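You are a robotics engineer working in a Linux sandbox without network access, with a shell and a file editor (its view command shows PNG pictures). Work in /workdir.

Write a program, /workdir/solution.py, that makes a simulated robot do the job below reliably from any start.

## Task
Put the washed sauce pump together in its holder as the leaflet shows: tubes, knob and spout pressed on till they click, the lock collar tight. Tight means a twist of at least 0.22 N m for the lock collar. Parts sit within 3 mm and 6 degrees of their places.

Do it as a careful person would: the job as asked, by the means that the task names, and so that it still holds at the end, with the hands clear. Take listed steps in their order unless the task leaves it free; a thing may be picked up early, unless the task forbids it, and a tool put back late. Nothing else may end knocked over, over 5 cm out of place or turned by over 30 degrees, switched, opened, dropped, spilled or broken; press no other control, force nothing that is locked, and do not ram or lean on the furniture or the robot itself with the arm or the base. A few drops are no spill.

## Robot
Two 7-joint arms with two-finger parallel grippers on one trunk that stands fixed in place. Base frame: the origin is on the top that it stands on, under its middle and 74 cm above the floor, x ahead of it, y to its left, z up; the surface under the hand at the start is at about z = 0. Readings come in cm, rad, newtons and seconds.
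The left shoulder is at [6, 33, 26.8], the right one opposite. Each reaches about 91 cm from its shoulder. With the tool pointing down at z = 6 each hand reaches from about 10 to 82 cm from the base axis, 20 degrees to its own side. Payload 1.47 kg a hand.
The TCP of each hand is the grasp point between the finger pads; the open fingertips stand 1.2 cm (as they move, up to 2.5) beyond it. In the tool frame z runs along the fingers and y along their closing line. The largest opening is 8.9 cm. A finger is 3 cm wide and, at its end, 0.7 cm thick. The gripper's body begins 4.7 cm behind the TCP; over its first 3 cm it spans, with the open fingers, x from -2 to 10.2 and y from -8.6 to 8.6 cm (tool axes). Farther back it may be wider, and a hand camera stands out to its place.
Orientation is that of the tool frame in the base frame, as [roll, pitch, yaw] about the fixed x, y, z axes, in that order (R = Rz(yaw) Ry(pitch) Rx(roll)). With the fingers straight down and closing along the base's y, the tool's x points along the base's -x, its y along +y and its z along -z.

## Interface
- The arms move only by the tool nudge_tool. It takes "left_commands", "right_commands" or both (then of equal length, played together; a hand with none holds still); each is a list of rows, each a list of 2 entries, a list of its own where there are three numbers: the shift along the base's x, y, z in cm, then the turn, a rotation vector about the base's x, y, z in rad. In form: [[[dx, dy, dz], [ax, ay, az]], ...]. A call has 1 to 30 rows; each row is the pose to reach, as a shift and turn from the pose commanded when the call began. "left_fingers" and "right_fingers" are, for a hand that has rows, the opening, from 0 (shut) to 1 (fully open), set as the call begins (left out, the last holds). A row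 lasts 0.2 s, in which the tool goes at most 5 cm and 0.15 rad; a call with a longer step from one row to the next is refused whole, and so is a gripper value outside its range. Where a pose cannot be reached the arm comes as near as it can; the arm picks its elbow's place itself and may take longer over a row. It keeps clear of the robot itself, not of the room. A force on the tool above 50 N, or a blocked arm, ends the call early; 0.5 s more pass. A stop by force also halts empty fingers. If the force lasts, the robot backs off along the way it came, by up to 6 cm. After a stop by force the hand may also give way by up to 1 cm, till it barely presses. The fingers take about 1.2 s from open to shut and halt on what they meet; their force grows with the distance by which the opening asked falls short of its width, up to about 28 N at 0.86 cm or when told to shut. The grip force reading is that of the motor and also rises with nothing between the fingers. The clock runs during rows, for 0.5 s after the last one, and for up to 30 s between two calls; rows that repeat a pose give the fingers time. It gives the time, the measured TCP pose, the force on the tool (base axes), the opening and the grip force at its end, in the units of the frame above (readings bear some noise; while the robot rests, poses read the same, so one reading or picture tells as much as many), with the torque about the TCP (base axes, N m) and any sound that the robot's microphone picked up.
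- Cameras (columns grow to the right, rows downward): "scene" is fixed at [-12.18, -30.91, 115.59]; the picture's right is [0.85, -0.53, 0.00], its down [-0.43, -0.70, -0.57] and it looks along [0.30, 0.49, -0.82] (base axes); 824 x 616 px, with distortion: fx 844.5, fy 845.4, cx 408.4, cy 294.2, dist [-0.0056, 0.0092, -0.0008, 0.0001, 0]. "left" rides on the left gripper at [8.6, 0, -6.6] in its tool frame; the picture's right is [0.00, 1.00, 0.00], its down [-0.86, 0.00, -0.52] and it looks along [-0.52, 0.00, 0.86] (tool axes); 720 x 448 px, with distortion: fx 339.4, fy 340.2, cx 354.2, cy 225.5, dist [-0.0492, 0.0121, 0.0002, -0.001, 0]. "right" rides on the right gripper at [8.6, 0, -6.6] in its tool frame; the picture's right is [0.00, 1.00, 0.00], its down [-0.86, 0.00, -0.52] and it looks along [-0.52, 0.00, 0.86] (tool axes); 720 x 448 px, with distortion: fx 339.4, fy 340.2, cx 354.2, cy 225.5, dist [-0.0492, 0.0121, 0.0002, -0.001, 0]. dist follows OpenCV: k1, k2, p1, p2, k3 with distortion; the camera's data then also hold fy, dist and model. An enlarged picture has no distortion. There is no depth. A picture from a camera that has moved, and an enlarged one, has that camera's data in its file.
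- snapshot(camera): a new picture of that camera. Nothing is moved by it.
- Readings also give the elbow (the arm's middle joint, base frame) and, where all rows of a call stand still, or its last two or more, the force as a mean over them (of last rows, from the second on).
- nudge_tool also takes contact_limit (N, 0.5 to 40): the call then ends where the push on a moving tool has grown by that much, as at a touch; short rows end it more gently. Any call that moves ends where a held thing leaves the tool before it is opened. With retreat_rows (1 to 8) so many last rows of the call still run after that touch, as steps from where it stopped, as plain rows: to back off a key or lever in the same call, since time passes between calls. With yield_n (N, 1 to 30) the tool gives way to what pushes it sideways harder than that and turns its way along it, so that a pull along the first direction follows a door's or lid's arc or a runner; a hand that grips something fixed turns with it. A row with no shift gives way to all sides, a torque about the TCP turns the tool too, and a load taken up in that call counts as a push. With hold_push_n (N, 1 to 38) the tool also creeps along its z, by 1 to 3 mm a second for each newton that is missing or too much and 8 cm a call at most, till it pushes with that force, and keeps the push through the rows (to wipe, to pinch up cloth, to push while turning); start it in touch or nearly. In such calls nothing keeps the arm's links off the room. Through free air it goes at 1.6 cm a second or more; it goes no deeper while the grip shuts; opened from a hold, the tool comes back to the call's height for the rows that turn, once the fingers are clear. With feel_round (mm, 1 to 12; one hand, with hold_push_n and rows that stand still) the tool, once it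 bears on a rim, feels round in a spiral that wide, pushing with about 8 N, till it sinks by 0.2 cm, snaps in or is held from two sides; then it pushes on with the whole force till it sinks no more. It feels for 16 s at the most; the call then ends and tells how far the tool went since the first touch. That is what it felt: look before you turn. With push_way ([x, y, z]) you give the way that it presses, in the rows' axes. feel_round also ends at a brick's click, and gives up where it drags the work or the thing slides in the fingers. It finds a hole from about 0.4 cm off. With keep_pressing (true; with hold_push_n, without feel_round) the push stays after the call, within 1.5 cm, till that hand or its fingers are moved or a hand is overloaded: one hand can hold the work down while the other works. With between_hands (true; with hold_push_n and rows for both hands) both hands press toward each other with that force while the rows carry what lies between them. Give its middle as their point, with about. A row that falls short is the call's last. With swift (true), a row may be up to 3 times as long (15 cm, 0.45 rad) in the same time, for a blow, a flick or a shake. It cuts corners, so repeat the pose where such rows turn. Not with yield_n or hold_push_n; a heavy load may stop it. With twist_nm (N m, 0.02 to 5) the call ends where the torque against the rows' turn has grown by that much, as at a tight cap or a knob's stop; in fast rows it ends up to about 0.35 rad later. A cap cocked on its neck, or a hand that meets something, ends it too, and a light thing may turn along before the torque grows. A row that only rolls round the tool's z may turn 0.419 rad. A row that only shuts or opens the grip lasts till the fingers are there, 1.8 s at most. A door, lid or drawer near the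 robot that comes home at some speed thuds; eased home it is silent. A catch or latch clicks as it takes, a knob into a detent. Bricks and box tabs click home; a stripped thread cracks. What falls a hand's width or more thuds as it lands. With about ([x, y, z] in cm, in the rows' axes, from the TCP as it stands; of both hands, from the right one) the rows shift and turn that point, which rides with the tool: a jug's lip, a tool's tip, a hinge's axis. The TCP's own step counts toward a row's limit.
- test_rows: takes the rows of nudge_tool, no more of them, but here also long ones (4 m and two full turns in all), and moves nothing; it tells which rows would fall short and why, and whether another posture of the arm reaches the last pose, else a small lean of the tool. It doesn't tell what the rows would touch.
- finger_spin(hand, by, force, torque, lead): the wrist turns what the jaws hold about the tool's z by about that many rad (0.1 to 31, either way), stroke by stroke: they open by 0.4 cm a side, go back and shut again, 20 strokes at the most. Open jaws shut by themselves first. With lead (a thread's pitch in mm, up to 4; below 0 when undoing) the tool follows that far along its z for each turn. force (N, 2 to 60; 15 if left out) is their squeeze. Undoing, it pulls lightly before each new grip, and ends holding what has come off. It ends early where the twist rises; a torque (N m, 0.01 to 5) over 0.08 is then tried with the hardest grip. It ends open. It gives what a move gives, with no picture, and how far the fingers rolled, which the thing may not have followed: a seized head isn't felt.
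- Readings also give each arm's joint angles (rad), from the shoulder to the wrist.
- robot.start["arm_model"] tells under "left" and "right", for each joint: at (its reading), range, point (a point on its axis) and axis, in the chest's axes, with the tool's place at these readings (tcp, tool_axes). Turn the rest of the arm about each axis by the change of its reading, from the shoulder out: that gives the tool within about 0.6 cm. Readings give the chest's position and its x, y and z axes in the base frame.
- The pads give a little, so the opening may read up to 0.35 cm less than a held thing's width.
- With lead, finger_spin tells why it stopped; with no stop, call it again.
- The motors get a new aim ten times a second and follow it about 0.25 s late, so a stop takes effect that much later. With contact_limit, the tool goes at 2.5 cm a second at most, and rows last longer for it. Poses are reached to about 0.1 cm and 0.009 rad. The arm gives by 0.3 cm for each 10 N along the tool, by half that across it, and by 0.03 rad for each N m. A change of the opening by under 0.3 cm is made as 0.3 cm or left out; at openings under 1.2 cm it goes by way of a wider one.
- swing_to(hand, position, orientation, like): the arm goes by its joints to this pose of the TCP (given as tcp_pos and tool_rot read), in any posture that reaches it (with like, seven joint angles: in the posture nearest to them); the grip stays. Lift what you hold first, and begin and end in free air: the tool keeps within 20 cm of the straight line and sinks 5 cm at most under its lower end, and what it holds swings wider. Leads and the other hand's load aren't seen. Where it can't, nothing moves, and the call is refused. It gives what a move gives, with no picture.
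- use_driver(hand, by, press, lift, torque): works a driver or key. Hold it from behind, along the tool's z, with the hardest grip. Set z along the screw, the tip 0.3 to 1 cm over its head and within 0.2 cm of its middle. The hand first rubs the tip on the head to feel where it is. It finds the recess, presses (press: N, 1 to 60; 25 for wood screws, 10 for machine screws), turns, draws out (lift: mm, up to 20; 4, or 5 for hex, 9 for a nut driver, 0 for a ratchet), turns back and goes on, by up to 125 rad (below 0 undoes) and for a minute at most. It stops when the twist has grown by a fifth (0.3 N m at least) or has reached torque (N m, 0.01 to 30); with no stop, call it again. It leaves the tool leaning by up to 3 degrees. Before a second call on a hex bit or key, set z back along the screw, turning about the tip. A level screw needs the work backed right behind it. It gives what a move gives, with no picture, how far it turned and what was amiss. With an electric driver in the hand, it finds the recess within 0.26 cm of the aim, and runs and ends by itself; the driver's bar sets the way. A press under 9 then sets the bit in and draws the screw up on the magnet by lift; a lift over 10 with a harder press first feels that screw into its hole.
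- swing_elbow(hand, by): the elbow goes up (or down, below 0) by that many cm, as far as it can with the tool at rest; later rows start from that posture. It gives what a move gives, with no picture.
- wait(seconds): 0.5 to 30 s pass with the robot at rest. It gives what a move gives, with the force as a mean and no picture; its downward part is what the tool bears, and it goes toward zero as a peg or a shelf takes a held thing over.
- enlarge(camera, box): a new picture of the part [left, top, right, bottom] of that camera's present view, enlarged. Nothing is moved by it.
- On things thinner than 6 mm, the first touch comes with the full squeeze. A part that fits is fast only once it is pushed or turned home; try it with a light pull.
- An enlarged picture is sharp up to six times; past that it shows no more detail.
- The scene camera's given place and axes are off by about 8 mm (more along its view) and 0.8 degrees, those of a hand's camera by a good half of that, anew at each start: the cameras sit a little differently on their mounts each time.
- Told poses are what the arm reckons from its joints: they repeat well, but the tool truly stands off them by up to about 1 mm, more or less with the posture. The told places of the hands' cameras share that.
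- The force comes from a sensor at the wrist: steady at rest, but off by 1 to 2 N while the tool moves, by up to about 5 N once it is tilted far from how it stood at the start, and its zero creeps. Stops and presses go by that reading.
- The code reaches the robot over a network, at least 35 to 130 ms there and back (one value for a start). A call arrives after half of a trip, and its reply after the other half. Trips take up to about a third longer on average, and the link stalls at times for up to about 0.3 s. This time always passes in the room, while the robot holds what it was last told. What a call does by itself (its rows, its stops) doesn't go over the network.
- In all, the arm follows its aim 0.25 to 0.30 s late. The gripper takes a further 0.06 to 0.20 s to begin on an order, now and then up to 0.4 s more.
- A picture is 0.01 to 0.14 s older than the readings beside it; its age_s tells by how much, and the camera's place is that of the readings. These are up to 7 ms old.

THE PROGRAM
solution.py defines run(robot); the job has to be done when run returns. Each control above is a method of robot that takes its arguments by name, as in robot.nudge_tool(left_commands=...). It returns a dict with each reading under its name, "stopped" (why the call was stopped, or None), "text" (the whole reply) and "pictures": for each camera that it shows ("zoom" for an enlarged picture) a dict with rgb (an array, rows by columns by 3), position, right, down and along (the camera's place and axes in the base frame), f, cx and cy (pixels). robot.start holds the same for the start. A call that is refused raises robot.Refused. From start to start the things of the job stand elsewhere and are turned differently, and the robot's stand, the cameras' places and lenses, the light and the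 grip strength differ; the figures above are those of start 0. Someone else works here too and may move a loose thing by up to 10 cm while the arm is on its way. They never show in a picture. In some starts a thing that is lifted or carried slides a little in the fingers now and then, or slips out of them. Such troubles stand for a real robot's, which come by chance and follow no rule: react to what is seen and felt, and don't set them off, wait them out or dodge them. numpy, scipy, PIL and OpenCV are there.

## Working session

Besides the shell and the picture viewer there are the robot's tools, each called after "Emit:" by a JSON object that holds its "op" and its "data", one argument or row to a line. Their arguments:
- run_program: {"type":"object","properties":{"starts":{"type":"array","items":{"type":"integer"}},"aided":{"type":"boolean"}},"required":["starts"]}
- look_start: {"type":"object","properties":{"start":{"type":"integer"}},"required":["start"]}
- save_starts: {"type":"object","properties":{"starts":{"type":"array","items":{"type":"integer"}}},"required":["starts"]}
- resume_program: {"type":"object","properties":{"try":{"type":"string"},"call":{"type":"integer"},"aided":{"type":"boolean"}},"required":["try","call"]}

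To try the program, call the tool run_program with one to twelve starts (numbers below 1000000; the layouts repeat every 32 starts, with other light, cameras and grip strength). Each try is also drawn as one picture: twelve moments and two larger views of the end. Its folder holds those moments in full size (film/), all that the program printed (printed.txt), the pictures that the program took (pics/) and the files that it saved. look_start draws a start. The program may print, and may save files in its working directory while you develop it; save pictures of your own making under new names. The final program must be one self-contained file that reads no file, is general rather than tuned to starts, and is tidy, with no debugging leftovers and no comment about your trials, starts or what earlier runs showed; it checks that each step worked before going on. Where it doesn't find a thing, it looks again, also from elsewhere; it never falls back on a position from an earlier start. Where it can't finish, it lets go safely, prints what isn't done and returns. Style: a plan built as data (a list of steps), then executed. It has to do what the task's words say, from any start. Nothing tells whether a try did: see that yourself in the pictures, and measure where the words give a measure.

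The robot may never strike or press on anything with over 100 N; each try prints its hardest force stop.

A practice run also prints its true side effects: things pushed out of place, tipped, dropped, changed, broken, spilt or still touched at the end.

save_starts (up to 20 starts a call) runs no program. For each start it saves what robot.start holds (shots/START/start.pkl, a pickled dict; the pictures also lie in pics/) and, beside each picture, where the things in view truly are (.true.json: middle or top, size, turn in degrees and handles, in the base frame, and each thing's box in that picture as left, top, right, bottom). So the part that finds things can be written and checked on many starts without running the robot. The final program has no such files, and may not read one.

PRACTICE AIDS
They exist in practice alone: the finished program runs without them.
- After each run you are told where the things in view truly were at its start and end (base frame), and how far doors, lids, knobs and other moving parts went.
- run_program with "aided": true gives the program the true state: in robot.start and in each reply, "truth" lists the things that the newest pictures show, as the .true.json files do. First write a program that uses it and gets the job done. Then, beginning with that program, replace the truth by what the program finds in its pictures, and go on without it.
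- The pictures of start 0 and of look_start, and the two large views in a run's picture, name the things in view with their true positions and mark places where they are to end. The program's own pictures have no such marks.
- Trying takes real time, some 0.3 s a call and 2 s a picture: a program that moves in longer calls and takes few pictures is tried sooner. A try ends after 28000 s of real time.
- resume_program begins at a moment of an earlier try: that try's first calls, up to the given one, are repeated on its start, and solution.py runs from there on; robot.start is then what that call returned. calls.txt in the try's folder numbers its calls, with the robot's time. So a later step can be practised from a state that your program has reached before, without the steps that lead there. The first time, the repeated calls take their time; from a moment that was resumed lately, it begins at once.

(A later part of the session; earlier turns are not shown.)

```bash
cd /workdir && cat src/c_arm.py src/d_vision.py
```

```text
# ---------------------------------------------------------------- the arms

WIDEST = 8.9
GATE = 30.0         # the height at which the hand swings by its joints
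# Balls round the links of the left arm stretched upward: link, x, y, z from the shoulder, radius.
LINK_BALLS = np.array([
    (0, 0, 0, -27, 6.3), (0, 0, 0, -21, 5), (0, 0, 0, -16, 4.8), (1, 0, 0, -10, 4.8), (1, 0, 0, -5, 4.8),
    (1, 0, 0, 0, 5), (2, 0, -8.5, 0, 5), (2, 0, -8.5, 6, 4.4), (2, 0, -5, 12, 4.6), (2, 0, 0, 16, 5),
    (3, 1, 0, 22, 5), (3, 5.2, 0, 29.3, 5), (4, 5.2, 8, 29.3, 4.8), (4, 1, 7, 35, 4.4), (4, -2.5, 0, 41, 4.4),
    (5, -2.5, 0, 47, 4.2), (5, -2.5, 4.5, 53, 3.5), (5, -2.5, 7, 58, 3), (5, -2.5, 6.5, 63.5, 3.8),
    (6, -2.5, 0, 63.5, 4.2), (6, -10.1, 0, 64, 4.2), (6, -10.1, 0, 70, 4)])
# Balls round the gripper: x, y, z in the tool frame, radius.
HAND_BALLS = np.array([(0, 0, -14, 4.2), (0, -2, -8.5, 3.4), (0, 2, -8.5, 3.4), (8.8, 0, -8.5, 2.6),
                       (6, 0, -12, 1.8), (-4.5, 0, -10, 2), (0, -5.5, -5.5, 2), (0, 5.5, -5.5, 2),
                       (0, -2, -1, 1.7), (0, 2, -1, 1.7)])
# Balls round the pole between the arms and its head.
POLE_BALLS = np.r_[np.linspace((0, 0, 10, 3), (-12.7, 0, 51, 3), 12), np.linspace((-13, 0, 54, 4), (-17, 0, 70, 4), 5),
                   [(-12, 0, 80, 9)]]
HAND_BODY = (Block((-2.2, -5.1, -8), (2.8, 5.1, -4.7)), Block((-3.8, -5.1, -18), (3.8, 5.1, -8)),
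             Block((-5.8, -1.9, -12.2), (-3.3, 1.9, -8.1)), Block((3, -1.5, -13.8), (10, 1.5, -10)),
             Block((6.9, -2.3, -10.5), (10.8, 2.3, -5.8)))


def tip(width):
    """How far the fingertips stand beyond the TCP at this opening."""
    return np.sqrt(5.5 ** 2 - (width / 2 - 0.9) ** 2) - 3.0


def finger_blocks(width):
    """The fingers' plates and ribs at an opening, and the knuckles and links behind them."""
    y, z = width / 2, tip(width)
    near = [(1.6, y + 0.7, z - 4.3, z), (0.8, y + 1.4, z - 4.3, z - 1.1)]
    far = [(1.5, y + 2.1, z - 5.8, z - 4.3), (1.4, 5.3 + 0.39 * width, -8, -3.4)]
    return [[Block((-x, side * y, back), (x, side * out, front)) for x, out, back, front in group for side in (-1, 1)]
            for group in (near, far)]


def finger_shape(width):
    """The name of the fingers' shape at an opening."""
    name = f"fingers {width}"
    if name not in SHAPES:
        SHAPES[name] = Shape(*sum(finger_blocks(width), []))
    return name


class Hand:
    """Points of the gripper at an opening, and of what it holds, in the tool frame."""

    def __init__(self, width, load=np.zeros((0, 3))):
        near, far = finger_blocks(width)
        self.fingers = np.concatenate([block.skin(0.45)[:, 0] for block in near])
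        self.body = np.concatenate([block.skin(1.4)[:, 0] for block in (*far, *HAND_BODY)])
        self.bulk = np.concatenate([self.body, load] + [block.skin(1.4)[:, 0] for block in near])

    def clears(self, relief, tools, margin):
        """For each tool pose, whether the gripper can come straight down to it with this margin."""
        fits = relief.gap(apply(tools, self.fingers), margin) > 0.14
        fits[fits] = relief.gap(apply(tools[fits], self.body), margin + 0.6) > 0.4 + margin / 2
        return fits


class Arm:
    """One arm: its kinematics, its readings and its moves."""

    def __init__(self, rig, side):
        self.rig, self.side = rig, side
        model, chest = rig.readings["arm_model"][side], np.array(rig.readings["chest position"])
        self.at, (self.lowest, self.highest) = np.array(model["at"]), np.array(model["range"]).T
        self.pivots, self.axes = np.array(model["point"]) + chest, unit(model["axis"])
        self.crosses = np.cross(np.eye(3), self.axes[:, None])
        self.tcp = pose(model["tcp"] + chest, Rotation.from_matrix(np.transpose(model["tool_axes"])).as_matrix())
        self.shoulder = self.pivots[0]
        self.sign = np.sign(self.shoulder[1])
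        link = LINK_BALLS[:, 0].astype(int)
        stretched = inverse(self.frames(np.zeros((1, 7)))[0, link])
        centres = apply(stretched, (self.shoulder + LINK_BALLS[:, 1:4] * [1, self.sign, 1])[:, None])[:, 0]
        self.centres = np.r_[centres, apply(self.tcp, HAND_BALLS[:, :3])]
        self.link, self.radii = np.r_[link, [8] * len(HAND_BALLS)], np.r_[LINK_BALLS[:, 4], HAND_BALLS[:, 3]]
        self.pairs = np.nonzero(self.link[:, None] + 3 <= self.link)
        self.aim = self.tool        # the pose last commanded
        self.load = None            # the thing held, with its pose in the tool frame
        self.load_width = 0.0

    # -- readings

    def read(self, name):
        return np.array(self.rig.readings[f"{self.side}_{name}"])

    @property
    def tool(self):
        return pose(self.read("tcp_pos"), Rotation.from_euler("xyz", self.read("tool_rot")).as_matrix())

    @property
    def joints(self):
        return self.read("joint angles")

    @property
    def width(self):
        return float(self.read("grip_width"))

    @property
    def held(self):
        """The thing in the hand, with its pose in the base frame."""
        return Thing(self.load.kind, self.tool @ self.load.T)

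    @property
    def load_gone(self):
        return self.load is not None and self.width < self.load_width - 0.35

    @property
    def hand(self):
        return Hand(self.width, self.load.points(1.0)) if self.load else Hand(self.width)

    # -- kinematics

    def frames(self, q):
        """For postures (n, 7), how the base and each link have moved from the model's posture."""
        angle = (q - self.at)[..., None, None]
        R = np.eye(3) + np.sin(angle) * self.crosses + (1 - np.cos(angle)) * (self.crosses @ self.crosses)
        moves = pose(self.pivots - (R @ self.pivots[..., None])[..., 0], R)
        frames = np.tile(np.eye(4), (len(q), 8, 1, 1))
        for j in range(7):
            frames[:, j + 1] = frames[:, j] @ moves[:, j]
        return frames

    def solve(self, goals, q, rounds):
        """Postures near q for tool poses, and whether they reach them."""
        for _ in range(rounds):
            frames = self.frames(q)
            tool, R = frames[:, 7] @ self.tcp, frames[:, :7, :3, :3]
            axes = (R @ self.axes[..., None])[..., 0]
            pivots = (R @ self.pivots[..., None])[..., 0] + frames[:, :7, :3, 3]
            error = np.c_[(goals[..., :3, 3] - tool[:, :3, 3]) / 30, turn_between(tool, goals)]
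            J = np.concatenate([np.cross(axes, tool[:, None, :3, 3] - pivots) / 30, axes], 2)
            change = (J @ np.linalg.solve(np.swapaxes(J, 1, 2) @ J + 5e-4 * np.eye(6), error[..., None]))[..., 0]
            change /= np.maximum(1, np.abs(change).max(1, keepdims=True) / 0.6)
            q = np.clip(q + change, self.lowest + 0.06, self.highest - 0.06)
        return q, np.linalg.norm(error, axis=1) < 5e-3

    def balls(self, q):
        frames = self.frames(q)[:, np.minimum(self.link, 7)]
        return (frames[..., :3, :3] @ self.centres[..., None])[..., 0] + frames[..., :3, 3]

    def room(self, q, relief):
        """For postures, the least distance of the arm from itself, the rest of the robot and the things."""
        balls, (i, j) = self.balls(q), self.pairs
        own = np.linalg.norm(balls[:, i] - balls[:, j], axis=2) - self.radii[i] - self.radii[j]
        others, radii = self.rig.balls_beside(self)
        beside = np.linalg.norm(balls[:, 6:, None] - others, axis=3) - self.radii[6:, None] - radii
        links = (self.link > 1) & (self.link < 8)
        above = balls[:, links, 2] - self.radii[links] - relief.top(balls[:, links], 6.0)
        return np.minimum.reduce([own.min(1), beside.min((1, 2)), above.min(1)])

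    def polar(self, tools):
        """Tool poses as distance from the shoulder, azimuth, height, roll and a vector of tilt."""
        out, tilt = tools[:, :3, 3] - self.shoulder, tipping(-UP, tools[:, :3, 2])
        around = azimuth(out)
        roll = wrap(azimuth((rotation(-tilt) @ tools[:, :3, :1])[..., 0]) - around)
        return np.c_[np.hypot(out[:, 0], out[:, 1]), around, tools[:, 2, 3], roll,
                     (spin(-around) @ tilt[..., None])[..., 0]]

    def from_polar(self, k):
        places = self.shoulder * [1, 1, 0] + np.c_[k[:, 0] * np.cos(k[:, 1]), k[:, 0] * np.sin(k[:, 1]), k[:, 2]]
        return pose(places, spin(k[:, 1]) @ rotation(k[:, 4:]) @ downward(k[:, 3]))

    def present_polar(self):
        """The commanded pose in polar form, with the roll counted as the wrist is wound."""
        k, wound = self.polar(self.aim[None])[0], self.sign * self.joints[6]
        k[3] = wound + wrap(k[3] - wound)
        return k

    def gates(self, k):
        """For polar poses, the like ones high over the table, and the plain postures there."""
        hang = max(0, self.load.points(1.0)[:, 2].max() - 2.5) if self.load else 0
        gates = np.clip(k, [29, -3, GATE + hang, -2.7, 0, 0, 0], [42, 3, GATE + hang, 2.7, 0, 0, 0])
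        seeds = [0, -0.5, 0, 2.2, 0, 1.35, 0] + self.sign * gates[:, [1, 0, 0, 0, 0, 0, 3]] * [-1, 0, 0, 0, 0, 0, 1]
        return gates, self.solve(self.from_polar(gates), seeds, 4)[0]

    def approaches(self, goals, relief):
        """For tool poses, what it costs to reach them from their gates, and the postures in which that ends."""
        ends = self.polar(goals)
        gates, q = self.gates(ends)
        for part in (0.2, 0.4, 0.6, 0.8, 0.9):
            q = self.solve(self.from_polar(gates + part * (ends - gates)), q, 2)[0]
        q, good = self.solve(goals, q, 5)
        room, slack = self.room(q, relief), np.minimum(q - self.lowest, self.highest - q)
        cost = 0.6 * (4 - room).clip(0) + 4 * (0.35 - slack).clip(0).sum(1) + 3 * (0.4 - q[:, 5]).clip(0)
        return np.where(good & (room > 0.8) & (q[:, 5] > 0.15), cost, np.inf), q

    def follow(self, path, relief):
        """The posture in which the arm would end a path of tool poses, or None if it cannot follow."""
        passed = [self.joints]
        for goal in path:
            q, good = self.solve(goal[None], passed[-1][None], 4)
            if not good[0] or np.abs(q[0] - passed[-1]).max() > 0.7:
                return None
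            passed.append(q[0])
        room = self.room(np.array(passed), relief)
        return passed[-1] if room.min() > min(0.5, room[0] - 0.5) else None

    # -- paths

    def line(self, start, *ends):
        """Tool poses a row apart along straight lines."""
        path = []
        for end in ends:
            shift, turn = end[:3, 3] - start[:3, 3], turn_between(start, end)
            parts = steps(0, 1, 1 / max(np.linalg.norm(shift) / 3.5, np.linalg.norm(turn) / 0.13, 1))[1:, None]
            path.extend(pose(start[:3, 3] + parts * shift, rotation(parts * turn) @ start[:3, :3]))
            start = end
        return path

    def crossing(self, end, relief, floor):
        """A path to a polar pose: up, round the shoulder over everything and no lower than floor, and down."""
        start = self.present_polar()
        change = end - start
        rows = max(np.linalg.norm([change[0], change[1] * max(start[0], end[0]), change[2]]) / 3.5,
                   (np.hypot(change[1] + change[3], np.linalg.norm(change[4:]))
                    + abs(change[1]) * max(np.linalg.norm(start[4:]), np.linalg.norm(end[4:]))) / 0.13, 1)
        arc = self.from_polar(start + steps(0, 1, 1 / rows)[:, None] * change)
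        goal, points = arc[-1].copy(), apply(arc, self.hand.bulk)
        needed = arc[:, 2, 3] + np.maximum(2 - relief.gap(points, 2.6), floor - points[..., 2].min(1))
        rising, falling = np.maximum.accumulate(needed), np.maximum.accumulate(needed[::-1])[::-1]
        apart = np.abs(np.arange(len(arc))[:, None] - np.arange(len(arc))).clip(1) - 1
        arc[:, 2, 3] = np.maximum(arc[:, 2, 3], (np.minimum(rising, falling) - 2.0 * apart).max(1))
        return self.line(self.aim, *arc, goal)

    # -- moves

    def rows(self, path):
        path = np.array(path)
        return np.stack([path[:, :3, 3] - self.aim[:3, 3], turn_between(self.aim, path)], 1).tolist()

    def can_run(self, path):
        path = path[::-1][::1 + (len(path) - 1) // 30][::-1]
        try:
            reply = self.rig.robot.test_rows(**{f"{self.side}_commands": self.rows(path)})
        except self.rig.robot.Refused:
            return False
        return "every row is in reach" in reply["text"]

    def run(self, path, width=None, **options):
        """Plays tool poses as rows; gives the reason if they were stopped."""
        if width is not None:
            options[f"{self.side}_fingers"] = float(np.clip(width / WIDEST, 0, 1))
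        for first in range(0, len(path), 30):
            part = path[first:first + 30]
            reply = self.rig.call("nudge_tool", **{f"{self.side}_commands": self.rows(part)}, **options)
            stopped = reply["stopped"] or (any("out of reach" in name for name in reply) and "out of reach")
            self.aim = self.tool if stopped else part[-1]
            self.check_load()
            if stopped:
                return stopped
        return None

    def move(self, *ends, **options):
        return self.run(self.line(self.aim, *ends), **options)

    def travel(self, path):
        """Plays a path through free air."""
        stopped = self.run(path)
        if stopped:
            raise Trouble(f"the {self.side} arm was stopped: {stopped}")

    def check_load(self):
        if self.load_gone:
            raise Trouble(f"the {self.load.kind} left the fingers")

    def fingers(self, width):
        self.run([self.aim], width)

    def settle(self, goal):
        """Takes out most of what the tool stands aside of a pose."""
        error = (goal - self.tool)[:3, 3]
        if np.linalg.norm(error[:2]) > 0.08:
            self.move(shifted(self.aim, 0.55 * error))

    def sink(self, goal, stride, limit):
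        """Goes to a pose in short rows, up to a touch; gives the reason if it was stopped."""
        return self.run(list(pose(steps(self.aim[:3, 3], goal[:3, 3], stride)[1:], goal[:3, :3])), contact_limit=limit)

    def rise(self, height):
        if height > 0.1:
            self.move(shifted(self.aim, height * UP))

    def cross(self, end, relief, onward=(), floor=0.0, like=None):
        """Goes to a polar pose if the arm can go on from there, and would end in a posture like the given one."""
        path = self.crossing(end, relief, floor)
        q = self.follow([*path, *onward], relief)
        if q is None or (like is not None and np.abs(q - like).max() > (1.5 if self.load else 0.75)) or not self.can_run([*path, *onward]):
            return False
        self.travel(path)
        return True

    def go(self, goal, relief, then=(), floor=0.0, opening=None):
        """Takes the tool to a pose from which it can go on through the poses `then`; False if it cannot."""
        (cost,), (q,) = self.approaches(np.array([goal, *then][-1:]), relief)
        if opening is not None and abs(opening - self.width) > 0.2:
            self.rise(floor + 2.5 - self.aim[2, 3])
< truncated lines 302-442 >
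...:
        """For points in the camera's frame, their whole pixels and whether they can be seen."""
        u, v, seen = self.pixels(points)
        u, v = ((w + 0.5).astype(np.int32) * seen for w in (u, v))
        return u, v, seen & (points[..., 2] < self.ranges.take(v // CELL * self.ranges.shape[1] + u // CELL) + 0.4)

    def evidence(self, shape, poses, tolerance, count):
        """For poses of a shape: the sum and the weight of the votes of its edges, and of its colours."""
        relative = (inverse(self.camera) @ poses).astype(np.float32)
        R, origin = relative[:, :3, :3], relative[:, None, :3, 3]
        places, tangents, facing = shape.outline(-(origin @ R)[:, 0], count)
        places, tangents = apply(relative, places), tangents @ np.swapaxes(R, 1, 2)
        u, v, seen = self.sample(places)
        du, dv = (tangents[..., k] - places[..., k] / np.maximum(places[..., 2], 1) * tangents[..., 2] for k in (0, 1))
        slant = np.rint(np.arctan2(dv, du) * (SLANTS / np.pi)).astype(np.int32)
        width = 4 * np.hypot(1.2, tolerance * self.f[0] / np.maximum(origin[..., 2], 5), dtype=np.float32)
        pixel, area = v * int(self.size[0]) + u, int(self.size.prod())
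        along, across = (1 / (1 + (self.edges.take((slant + k & SLANTS - 1) * area + pixel) / width) ** 2)
                         for k in (0, SLANTS // 2))
        weight = (seen & facing) * np.minimum(np.abs(du) + np.abs(dv), 1)
        votes = [(weight * (along - 0.35 * across)).sum(1), weight.sum(1), 0, 0]
        for colour, points in shape.paints:
            u, v, seen = self.sample(apply(relative, points))
            votes[2] += (self.colours[colour][v // 2, u // 2] * seen).sum(1) / 255
            votes[3] += seen.sum(1)
        return np.array(np.broadcast_arrays(*votes))

    def outline(self, thing, others):
        """The places and tangents of those edge points of a thing that are in sight, in its own frame."""
        camera = self.camera
        eye = camera[:3, 3]
        places, tangents, seen = (found[0] for found in thing.shape.outline(local(thing.T, eye)[None]))
        rays = apply(thing.T, places) - eye
        seen &= self.pixels(rays @ camera[:3, :3])[2]
        seen &= np.abs(np.sum(unit(rays) * (tangents @ thing.T[:3, :3].T), 1)) < 0.95
        seen[seen] = self.robot_ranges(rays[seen], 1) > 1
        for other in (thing, *others) if seen.any() else ():
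            seen[seen] = other.trace(eye, rays[seen], 1) > 1
        return places[seen], tangents[seen]

    def offsets(self, places, tangents, span):
        """For edge points: the direction across the edge, how far off that way (within about span)
        the picture has an edge, how clear that is, and the size of a pixel there."""
        camera = self.camera
        across = unit(np.cross(places - camera[:3, 3], tangents))
        pixel = local(camera, places)[:, 2] / self.f[0]
        reach = np.hypot(span, 1.5 * pixel)
        marks = np.linspace(-2, 2, 1 + 2 * int(np.clip(np.mean(2.5 * reach / pixel), 5, 40)))
        lines = places[:, None] + (reach[:, None] * marks)[..., None] * across[:, None]
        profile = 0
        for along in (-0.07, 0, 0.07):
            u, v, _ = self.pixels(local(camera, lines + along * tangents[:, None]).astype(np.float32))
            profile += cv2.remap(self.image, u, v, cv2.INTER_LINEAR, borderMode=cv2.BORDER_REPLICATE) / 3
        slope = np.linalg.norm(np.gradient(profile, marks[1] - marks[0], axis=1), axis=2) * (pixel / reach)[:, None]
        left, middle, right = slope[:, :-2], slope[:, 1:-1], slope[:, 2:]
        faint = (2.5 + 0.028 * profile[:, 1:-1, 1]) * max(1, 0.5 + 2.5 * span)
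        clearness = (middle >= np.maximum(left, right)) * middle ** 2 / (middle ** 2 + faint ** 2)
        peak = np.arange(len(places)), (clearness * np.exp(-marks[1:-1] ** 2 / 2)).argmax(1)
        between = 0.5 * (left - right)[peak] / np.minimum((left - 2 * middle + right)[peak], -1e-6)
        offset = reach * (marks[1:-1][peak[1]] + between.clip(-0.5, 0.5) * (marks[1] - marks[0]))
        return across, offset, clearness[peak], pixel


def nudged(T, twist, about):
    return shifted(turned(T, twist[..., 3:], about), twist[..., :3])


def fit(thing, views, slack, span, others=(), axes=np.eye(3), pivot=None, mount_slack=0.0):
    """Moves a thing so that its edges lie on those of the pictures; gives the share of them that do.

    slack is how far it is expected to shift along and turn about the given axes.  With
    mount_slack the error of the camera's mount, which the views share, is fitted as well."""
    start, mount = thing.T, views[0].mount_error.copy()
    pivot = thing.middle if pivot is None else pivot
    scales, x = np.r_[slack, np.broadcast_to(mount_slack, 6)], np.zeros(12)
    spans = np.geomspace(span, 0.05, 3 + int(np.log2(span / 0.05)))
    for span in spans:
        if span in spans[[0, -2]]:
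            outlines = [(view, *view.outline(thing, others)) for view in views]
        rows = [np.zeros((0, 15))]
        for view, places, tangents in (outline for outline in outlines if len(outline[1])):
            places = apply(thing.T, places)
            across, offset, clearness, pixel = view.offsets(places, tangents @ thing.T[:3, :3].T, span)
            eye, R = view.camera[:3, 3], view.camera[:3, :3]
            rows.append(np.c_[across @ axes, np.cross(places - pivot, across) @ axes, -across @ R,
                              -np.cross(places - eye, across) @ R, offset, clearness, np.hypot(0.02, 0.5 * pixel)])
        rows = np.concatenate(rows)
        J, (offset, clearness, noise) = rows[:, :12] * scales, rows[:, 12:].T
        step = np.zeros(12)
        for _ in range(4):
            weight = 0.15 * clearness / noise ** 2 / (1 + ((offset - J @ step) / np.hypot(span / 2, noise)) ** 2) ** 2
            step = np.linalg.solve(J.T * weight @ J + np.eye(12), J.T * weight @ offset - x)
        x += step
        twists = (x * scales).reshape(4, 3)
        thing.T = nudged(start, (twists[:2] @ axes.T).ravel(), pivot)
        views[0].mount_error[:] = mount @ pose(twists[2], rotation(twists[3]))
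    return np.sum(clearness / (1 + ((offset - J @ step) / (2 * noise)) ** 4)) / (len(rows) + 5)


# ---------------------------------------------------------------- finding things

# The ways in which a part can lie on the table, as turns about its x and then about y (degrees).
RESTS = {
    "ball": ((0, 0),), "barrel": ((0, 0), (0, 87), (0, 180)), "tube": ((0, 0), (0, 93), (0, 180)),
    "spring": ((0, 0), (0, 90)), "plunger": ((0, 0), (0, 96)), "cover": ((0, 0),),
    "collar": ((0, 0), (0, 90), (0, 180)), "ring": ((0, 0), (0, 90)), "knob": ((0, 0), (0, 63), (0, 180)),
    "spout": ((0, 0), (90, 9), (-90, 9), (180, 4)),
}


def rests(kind):
    """The poses in which a part lies on the table, with the middle of its main solid over the origin."""
    shape = SHAPES[kind]
    axes = Rotation.from_euler("xy", RESTS[kind], degrees=True).as_matrix()
    core = (shape.solids[0].low + shape.solids[0].high) / 2
    return pose(-(axes @ core) * [1, 1, 0] - apply(pose(axes=axes), shape.skin(0.3))[..., 2].min(1)[:, None] * UP, axes)


def match(shape, poses, views, tolerance, count, doubt=0.04):
    """How well the pictures show a shape at each of these poses (0 to 1); doubt weighs what is out of sight."""
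    votes, middles = np.zeros((4, len(poses))), apply(poses, shape.middle[None])[:, 0]
    for view in views:
        u, v, _ = view.pixels(points := local(view.camera, middles))
        margin = 0.5 * shape.reach * view.f[0] / points[:, 2].clip(3)
        within = np.flatnonzero((points[:, 2] > 3) & (np.abs(np.c_[u, v] - view.size / 2)
                                                     < view.size / 2 + margin[:, None]).all(1))
        for chunk in np.array_split(within, 1 + len(within) * count // 30000) if len(within) else ():
            votes[:, chunk] += view.evidence(shape, poses[chunk], tolerance, count)
    doubt *= np.sqrt(len(views))
    colour = votes[2] / (votes[3] + doubt * 16) if shape.paints else 1
    count = min(count, shape.edge_count)
    return votes[0] / (votes[1] + doubt * count) * (0.15 + 0.85 * colour ** 2)


def hints(colour, points, views):
    """For points, the share of the views that show that colour and an edge close by."""
    votes, seeing = np.zeros(len(points)), np.zeros(len(points))
    for view in views:
        u, v, seen = view.sample(seen_as := local(view.camera, points))
        width = view.f[0] / np.median(seen_as[seen, 2]) if seen.any() else 1
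        near = cv2.dilate(view.colours[colour], np.ones((int(0.5 * width) + 1,) * 2))[v // 2, u // 2] / 255
        votes += seen * near * (view.edges[SLANTS, v, u] < min(250, 4 * 1.7 * width))
        seeing += seen
    return votes / (seeing + 0.2)


def distinct(kind, poses, scores, count, apart):
    """The best poses that differ from each other."""
    ends = {"ball": [], "ring": [], "spring": [], "cover": [(4, 0, 0)], "spout": [(4, 0, 0), (0, 0, 0)]}
    marks = apply(poses, np.array([SHAPES[kind].middle, *ends.get(kind, [(0, 0, 0)])])).reshape(len(poses), -1)
    chosen, left = [], np.argsort(-scores)[:100 * count]
    while len(left) and len(chosen) < count:
        chosen.append(left[0])
        left = left[np.linalg.norm(marks[left] - marks[left[0]], axis=1) > apart]
    return poses[chosen]


def climb(kind, poses, rate, spread, freedom=np.ones(6)):
    """The few best poses that random steps, ever smaller, lead to from the best of these."""
    shape = SHAPES[kind]
    poses = distinct(kind, poses, rate(poses, 0.8 * spread, 36), 70, 2 * spread)
    freedom = freedom / np.repeat([1, max(0.8 * shape.reach, 2.5)], 3)
    for keep in (50, 36, 24, 16, 10, 7, 5, 4):
        twists = RANDOM.normal(size=(len(poses), 36, 6)) * RANDOM.uniform(0.2, 1.2, (len(poses), 36, 1))
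        twists[:, 0] = 0
        tries = nudged(poses[:, None], spread * freedom * twists, apply(poses, shape.middle[None]))
        scores = rate(tries.reshape(-1, 4, 4), 0.7 * spread, 110).reshape(len(poses), -1)
        poses = distinct(kind, tries[np.arange(len(poses)), scores.argmax(1)], scores.max(1), keep, 0.8)
        spread *= 0.78
    return poses


def place_fixture(kind, views, middles, yaws, spread, blur):
    """The likeliest pose of a thing that stands flat on the table, in views that disagree by about blur."""
    def rate(poses, tolerance, count):
        return match(SHAPES[kind], poses, views, max(tolerance, blur), 2 * count, doubt=0.8)

    guesses = pose(middles[:, None], spin(yaws)).reshape(-1, 4, 4) @ pose(-SHAPES[kind].middle * [1, 1, 0])
    poses = climb(kind, guesses, rate, spread, np.array([1, 1, 0, 0, 0, 1]))
    return Thing(kind, poses[0]), rate(poses[:1], blur, 200)[0]


def first_guesses(kind, views, region, reliefs):
    """Poses of a part, lying in each of its ways, wherever in the region the pictures hint at it."""
    shape, guesses = SHAPES[kind], []
    core = (shape.solids[0].low + shape.solids[0].high) / 2
    spots = region(np.clip(0.2 * shape.reach, 0.45, 1.0))
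    tops = [relief.top(spots, 0.8).clip(None, 3)[:, None] for relief in reliefs]
    places = np.r_[spots + tops[0] * UP, (spots + tops[1] * UP)[(tops[1] > tops[0] + 0.3)[:, 0]]]
    for rest in rests(kind):
        likely = places[hints(shape.solids[0].colour, places + apply(rest, core[None]), views) > 0.5]
        turns = spin(ROUND if kind in ("cover", "spout") or 0.1 < lean(rest) < 3 else ROUND[:1])
        level = (pose(likely[:, None], turns) @ rest).reshape(-1, 4, 4)
        leaning = level[RANDOM.integers(len(level), size=min(8 * len(level), 6000))] if len(level) else level
        twists = RANDOM.normal((0, 0, 0.3, 0, 0, 0), (0.3, 0.3, 0.4, 0.35, 0.35, 0.1), (len(leaning), 6))
        guesses += [level, nudged(leaning, twists, apply(leaning, core[None])[:, 0])]
    return np.concatenate(guesses)


def search(kind, views, region, fixed, others):
    """The likeliest place of a part in a region, and a score for it (0 to 1).

    fixed are the things that it may lie on but not under, others the rest of the known things."""
    shape, ground, everything = SHAPES[kind], Relief(fixed), Relief(fixed + others)
    hull = scatter(shape.skin(0.3), 40)
    inner = shape.middle + 0.8 * (hull - shape.middle)
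    for view in views:
        view.draw(fixed + others)

    def rate(poses, tolerance, count):
        scores = match(shape, poses, views, tolerance, count)
        best = np.argsort(-scores)[:6000]
        points, middles = apply(poses[best], hull), apply(poses[best], shape.middle[None])[:, 0]
        sunk, afloat = -ground.gap(points, 0.1) - 0.2 - tolerance, everything.gap(points, 0.4) - 0.2
        faults = 0.06 * sunk.clip(0, 5) + 0.04 * afloat.clip(0)
        for other in others:
            apart = np.linalg.norm(middles - other.middle, axis=1)
            near = np.flatnonzero(apart < shape.reach + other.shape.reach)
            inside = other.shape.depth(local(other.T, apply(poses[best[near]], inner))) > -0.1
            faults[near] += 0.5 * inside.mean(1) + (apart[near] < 0.9) * (other.kind == kind)
        rated = np.full(len(poses), -9.0)
        rated[best] = scores[best] - faults
        return rated

    guesses = first_guesses(kind, views, region, (ground, everything))
    if not len(guesses):
        return None, 0
    poses = climb(kind, guesses, rate, np.clip(0.15 * shape.reach, 0.45, 0.75))
    scores = rate(poses, 0.07, 300)
    things = [Thing(kind, T) for T in poses[scores >= scores.max() - 0.12]]
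    qualities = np.array([refine(thing, views, everything, fixed + others) for thing in things])
    scores = (rate(np.array([thing.T for thing in things]), 0.06, 400) + qualities) / 2
    return things[scores.argmax()], scores.max()


def refine(thing, views, relief, others, span=0.2):
    """Fits a lying part to the pictures: flat on the table or the rack if it fits so as well as in any other way."""
    free, turn = Thing(thing.kind, thing.T), 0.25 / max(thing.shape.reach, 2.5)
    best = fit(free, views, [span, span, 0.2, turn, turn, turn], span, others)
    if thing.kind == "ball":
        free.T = pose(free.middle - free.shape.middle)
    thing.T, ways = free.T, rests(thing.kind)
    up = free.T[2, :3]
    if thing.kind in ("cover", "spout"):
        ups = ways[:, 2, :3]
    else:
        ups = ways[:, 2, :3] @ spin(azimuth(-up)).T
    nearest = ups[np.argmax(ups @ up)]
    level = turned(free.T, tipping(free.T[:3, :3] @ nearest, UP), free.middle)
    lowest = apply(level, thing.shape.skin(0.3))[:, 2].min()
    floor = min((0, RACK), key=lambda z: abs(z - lowest))
    if abs(lowest - floor) < 0.45 and nearest @ up > 0.98:
        flat = Thing(thing.kind, shifted(level, (floor - lowest) * UP))
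        quality = fit(flat, views, [span, span, 0, 0, 0, turn], span, others)
        if quality > best - 0.05 and abs(relief.gap(flat.points(0.3), 0.1)) < 0.9:
            thing.T, best = flat.T, quality
    return best
```

```bash
cd /workdir && sed -n 298,346p src/c_arm.py; sed -n 1,95p src/d_vision.py
```

```text
        """Takes the tool to a pose from which it can go on through the poses `then`; False if it cannot."""
        (cost,), (q,) = self.approaches(np.array([goal, *then][-1:]), relief)
        if opening is not None and abs(opening - self.width) > 0.2:
            self.rise(floor + 2.5 - self.aim[2, 3])
            self.fingers(opening)
        end, onward = self.polar(goal[None])[0], self.line(goal, *then)
        return cost < np.inf and (self.cross(end, relief, onward, floor, q)
                                  or (self.swing(end, relief) and self.cross(end, relief, onward, floor)))

    def swing(self, end, relief):
        """Rises and goes by the joints to the gate of a polar pose; False if that is not safe or not possible."""
        (here, there), (_, q) = self.gates(np.array([self.present_polar(), end]))
        if not self.cross(here, relief):
            return False
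        tools = self.frames(np.linspace(self.joints, q, 25))[:, 7] @ self.tcp
        if relief.gap(apply(tools, self.hand.bulk), 2.6).min() < 1.5:
            return False
        goal = self.from_polar(there[None])[0]
        try:
            reply = self.rig.call("swing_to", hand=self.side, position=goal[:3, 3].tolist(), like=q.tolist(),
                                  orientation=Rotation.from_matrix(goal[:3, :3]).as_euler("xyz").tolist())
        except Trouble:
            return False
        self.aim = self.tool if reply["stopped"] else goal
        self.check_load()
        return not reply["stopped"]


class Rig:
    """The robot with its latest readings."""

    def __init__(self, robot):
        self.robot, self.readings = robot, dict(robot.start)
        self.left, self.right = Arm(self, "left"), Arm(self, "right")
        self.first_pictures, self.heard = robot.start["pictures"], []

    def call(self, name, **arguments):
        try:
            reply = getattr(self.robot, name)(**arguments)
        except self.robot.Refused as refusal:
            raise Trouble(f"{name} was refused: {refusal}") from None
        self.readings.update(reply)
        self.heard.append(str(reply.get("heard") or ""))
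        return reply

    def balls_beside(self, arm):
        """Centres and radii of balls round the other arm and the pole."""
        other = self.right if arm is self.left else self.left
        return np.r_[other.balls(other.joints[None])[0], POLE_BALLS[:, :3]], np.r_[other.radii, POLE_BALLS[:, 3]]


# ---------------------------------------------------------------- pictures

SLANTS = 8          # edges are sorted into so many directions
CELL = 4            # pixels to a cell of the maps of colours and of what is in the way


def ramp(value, low, high):
    return np.clip((value - low) / (high - low), 0, 1)


def colour_maps(rgb):
    """For each colour, how well each pixel fits it (0 to 1), with the table taken as white."""
    image = cv2.resize(rgb, None, fx=0.5, fy=0.5, interpolation=cv2.INTER_AREA).astype(np.float32) + 4
    pale = image[-largest(-image) > 0.72 * largest(image)]
    pale = pale[pale[:, 1] >= np.percentile(pale[:, 1], 35)] if len(pale) else np.full((1, 3), 200)
    image /= np.median(pale, 0)
    light = largest(image)
    r, g, b = np.moveaxis(image, 2, 0) / (light + 0.08)
    maps = {"red": ramp(r - np.maximum(g, b), 0.15, 0.35), "green": ramp(g - np.maximum(r, b), 0.06, 0.2),
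            "yellow": ramp(np.minimum(r, g) - b, 0.06, 0.16) * ramp(light, 0.45, 0.7),
            "blue": ramp(b - r, 0.17, 0.35)}
    maps["steel"] = 1 - np.maximum.reduce(list(maps.values()))
    maps.update({name: cv2.dilate(maps[name], np.ones((2, 2))) for name in ("red", "green", "yellow")})
    maps["black"] = maps["steel"] * ramp(light, 0.8, 0.6)
    return {name: (255 * fits).astype(np.uint8) for name, fits in maps.items()}


def edge_maps(image):
    """For each direction and then for any, the distance of each pixel from an edge of that direction, in quarter pixels."""
    dx, dy = (cv2.Sobel(image, cv2.CV_16S, *order) for order in ((1, 0), (0, 1)))
    best = (dx.astype(np.float32) ** 2 + dy.astype(np.float32) ** 2).argmax(2)[..., None]
    dx, dy = (np.take_along_axis(d, best, 2)[..., 0] for d in (dx, dy))
    floor = max(3.5 * np.median(np.hypot(dx, dy)), 0.11 * np.median(image))
    edges = cv2.Canny(dx, dy, floor, 1.8 * floor, L2gradient=True) > 0
    slant = np.arctan2(dx, -dy) * SLANTS / np.pi
    maps = [~edges | (np.abs((slant - k + SLANTS / 2) % SLANTS - SLANTS / 2) > 0.85) for k in range(SLANTS)] + [~edges]
    return np.array([(4 * cv2.distanceTransform(m.astype(np.uint8), cv2.DIST_L2, 3).clip(0, 63)).astype(np.uint8)
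                     for m in maps])


def camera_pose(picture):
    axes = Rotation.from_matrix(np.transpose([picture[name] for name in ("right", "down", "along")]))
    return pose(picture["position"], axes.as_matrix())


class View:
    """A picture, made ready for matching shapes to it; balls (x, y, z, radius) stand for the robot."""

    def __init__(self, picture, mount_error, balls):
        rgb = np.ascontiguousarray(picture["rgb"])
        self.size = np.array(rgb.shape[1::-1])
        self.f, self.centre = np.array([picture["f"], picture.get("fy", picture["f"])]), (picture["cx"], picture["cy"])
        if picture.get("dist") is not None:
            K = np.array([[self.f[0], 0, self.centre[0]], [0, self.f[1], self.centre[1]], [0, 0, 1]])
            rgb = cv2.undistort(rgb, K, np.array(picture["dist"], float))
        self.told, self.mount_error = camera_pose(picture), mount_error
        self.balls, self.fingers, self.tool = balls, [], None
        self.image = cv2.GaussianBlur(rgb, (0, 0), 0.8)
        self.colours, self.edges = colour_maps(rgb), edge_maps(self.image)
        busy = cv2.blur((self.edges[SLANTS] < 4).astype(np.float32), (2 * round(self.f[0] / 90) + 1,) * 2)[::2, ::2]
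        self.colours["coil"] = (self.colours["steel"] * ramp(busy, 0.1, 0.3)).astype(np.uint8)
        self.drawn, self.ranges = {}, None

    @property
    def camera(self):
        return self.told @ self.mount_error

    def pixels(self, points):
        """For points in the camera's frame, their pixels and whether they lie in the picture."""
        u, v = (points[..., k] / np.maximum(points[..., 2], 1) * float(self.f[k]) + float(self.centre[k]) for k in (0, 1))
        return u, v, (points[..., 2] > 1) & (u > 1) & (v > 1) & (u < self.size[0] - 3) & (v < self.size[1] - 3)

    def robot_ranges(self, rays, limit=np.inf):
        """How many of their lengths rays from the camera go until they meet the robot."""
        eye, lengths = self.camera[:3, 3], np.linalg.norm(rays, axis=1)
        ways, radii = (self.balls[:, :3] - eye).astype(np.float32), self.balls[:, 3].astype(np.float32)
        along = unit(rays).astype(np.float32) @ ways.T
        hit = (along > 0) & (np.sum(ways ** 2, 1) - along ** 2 < radii ** 2)
        met = np.where(hit, along - radii / 2, np.inf).min(1, initial=np.inf) / lengths
        return np.min([met] + [thing.trace(eye, rays, limit) for thing in self.fingers], 0)

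    def draw(self, things):
        """Notes how far off the robot and these things are in each cell of the picture."""
        v, u = np.mgrid[CELL / 2:self.size[1] + CELL / 2:CELL, CELL / 2:self.size[0] + CELL / 2:CELL]
        rays = np.c_[(np.c_[u.ravel(), v.ravel()] - self.centre) / self.f, np.ones(u.size)] @ self.camera[:3, :3].T
        drawn, self.drawn = self.drawn, {}
        for thing in (None, *things):
            key = thing and (thing.kind, thing.T.tobytes(), self.mount_error.tobytes())
            if key not in drawn:
                drawn[key] = (thing.trace(self.camera[:3, 3], rays) if thing else self.robot_ranges(rays)).astype(np.float16)
            self.drawn[key] = drawn[key]
        self.ranges = np.min(list(self.drawn.values()), 0).astype(np.float32).reshape(u.shape)
```

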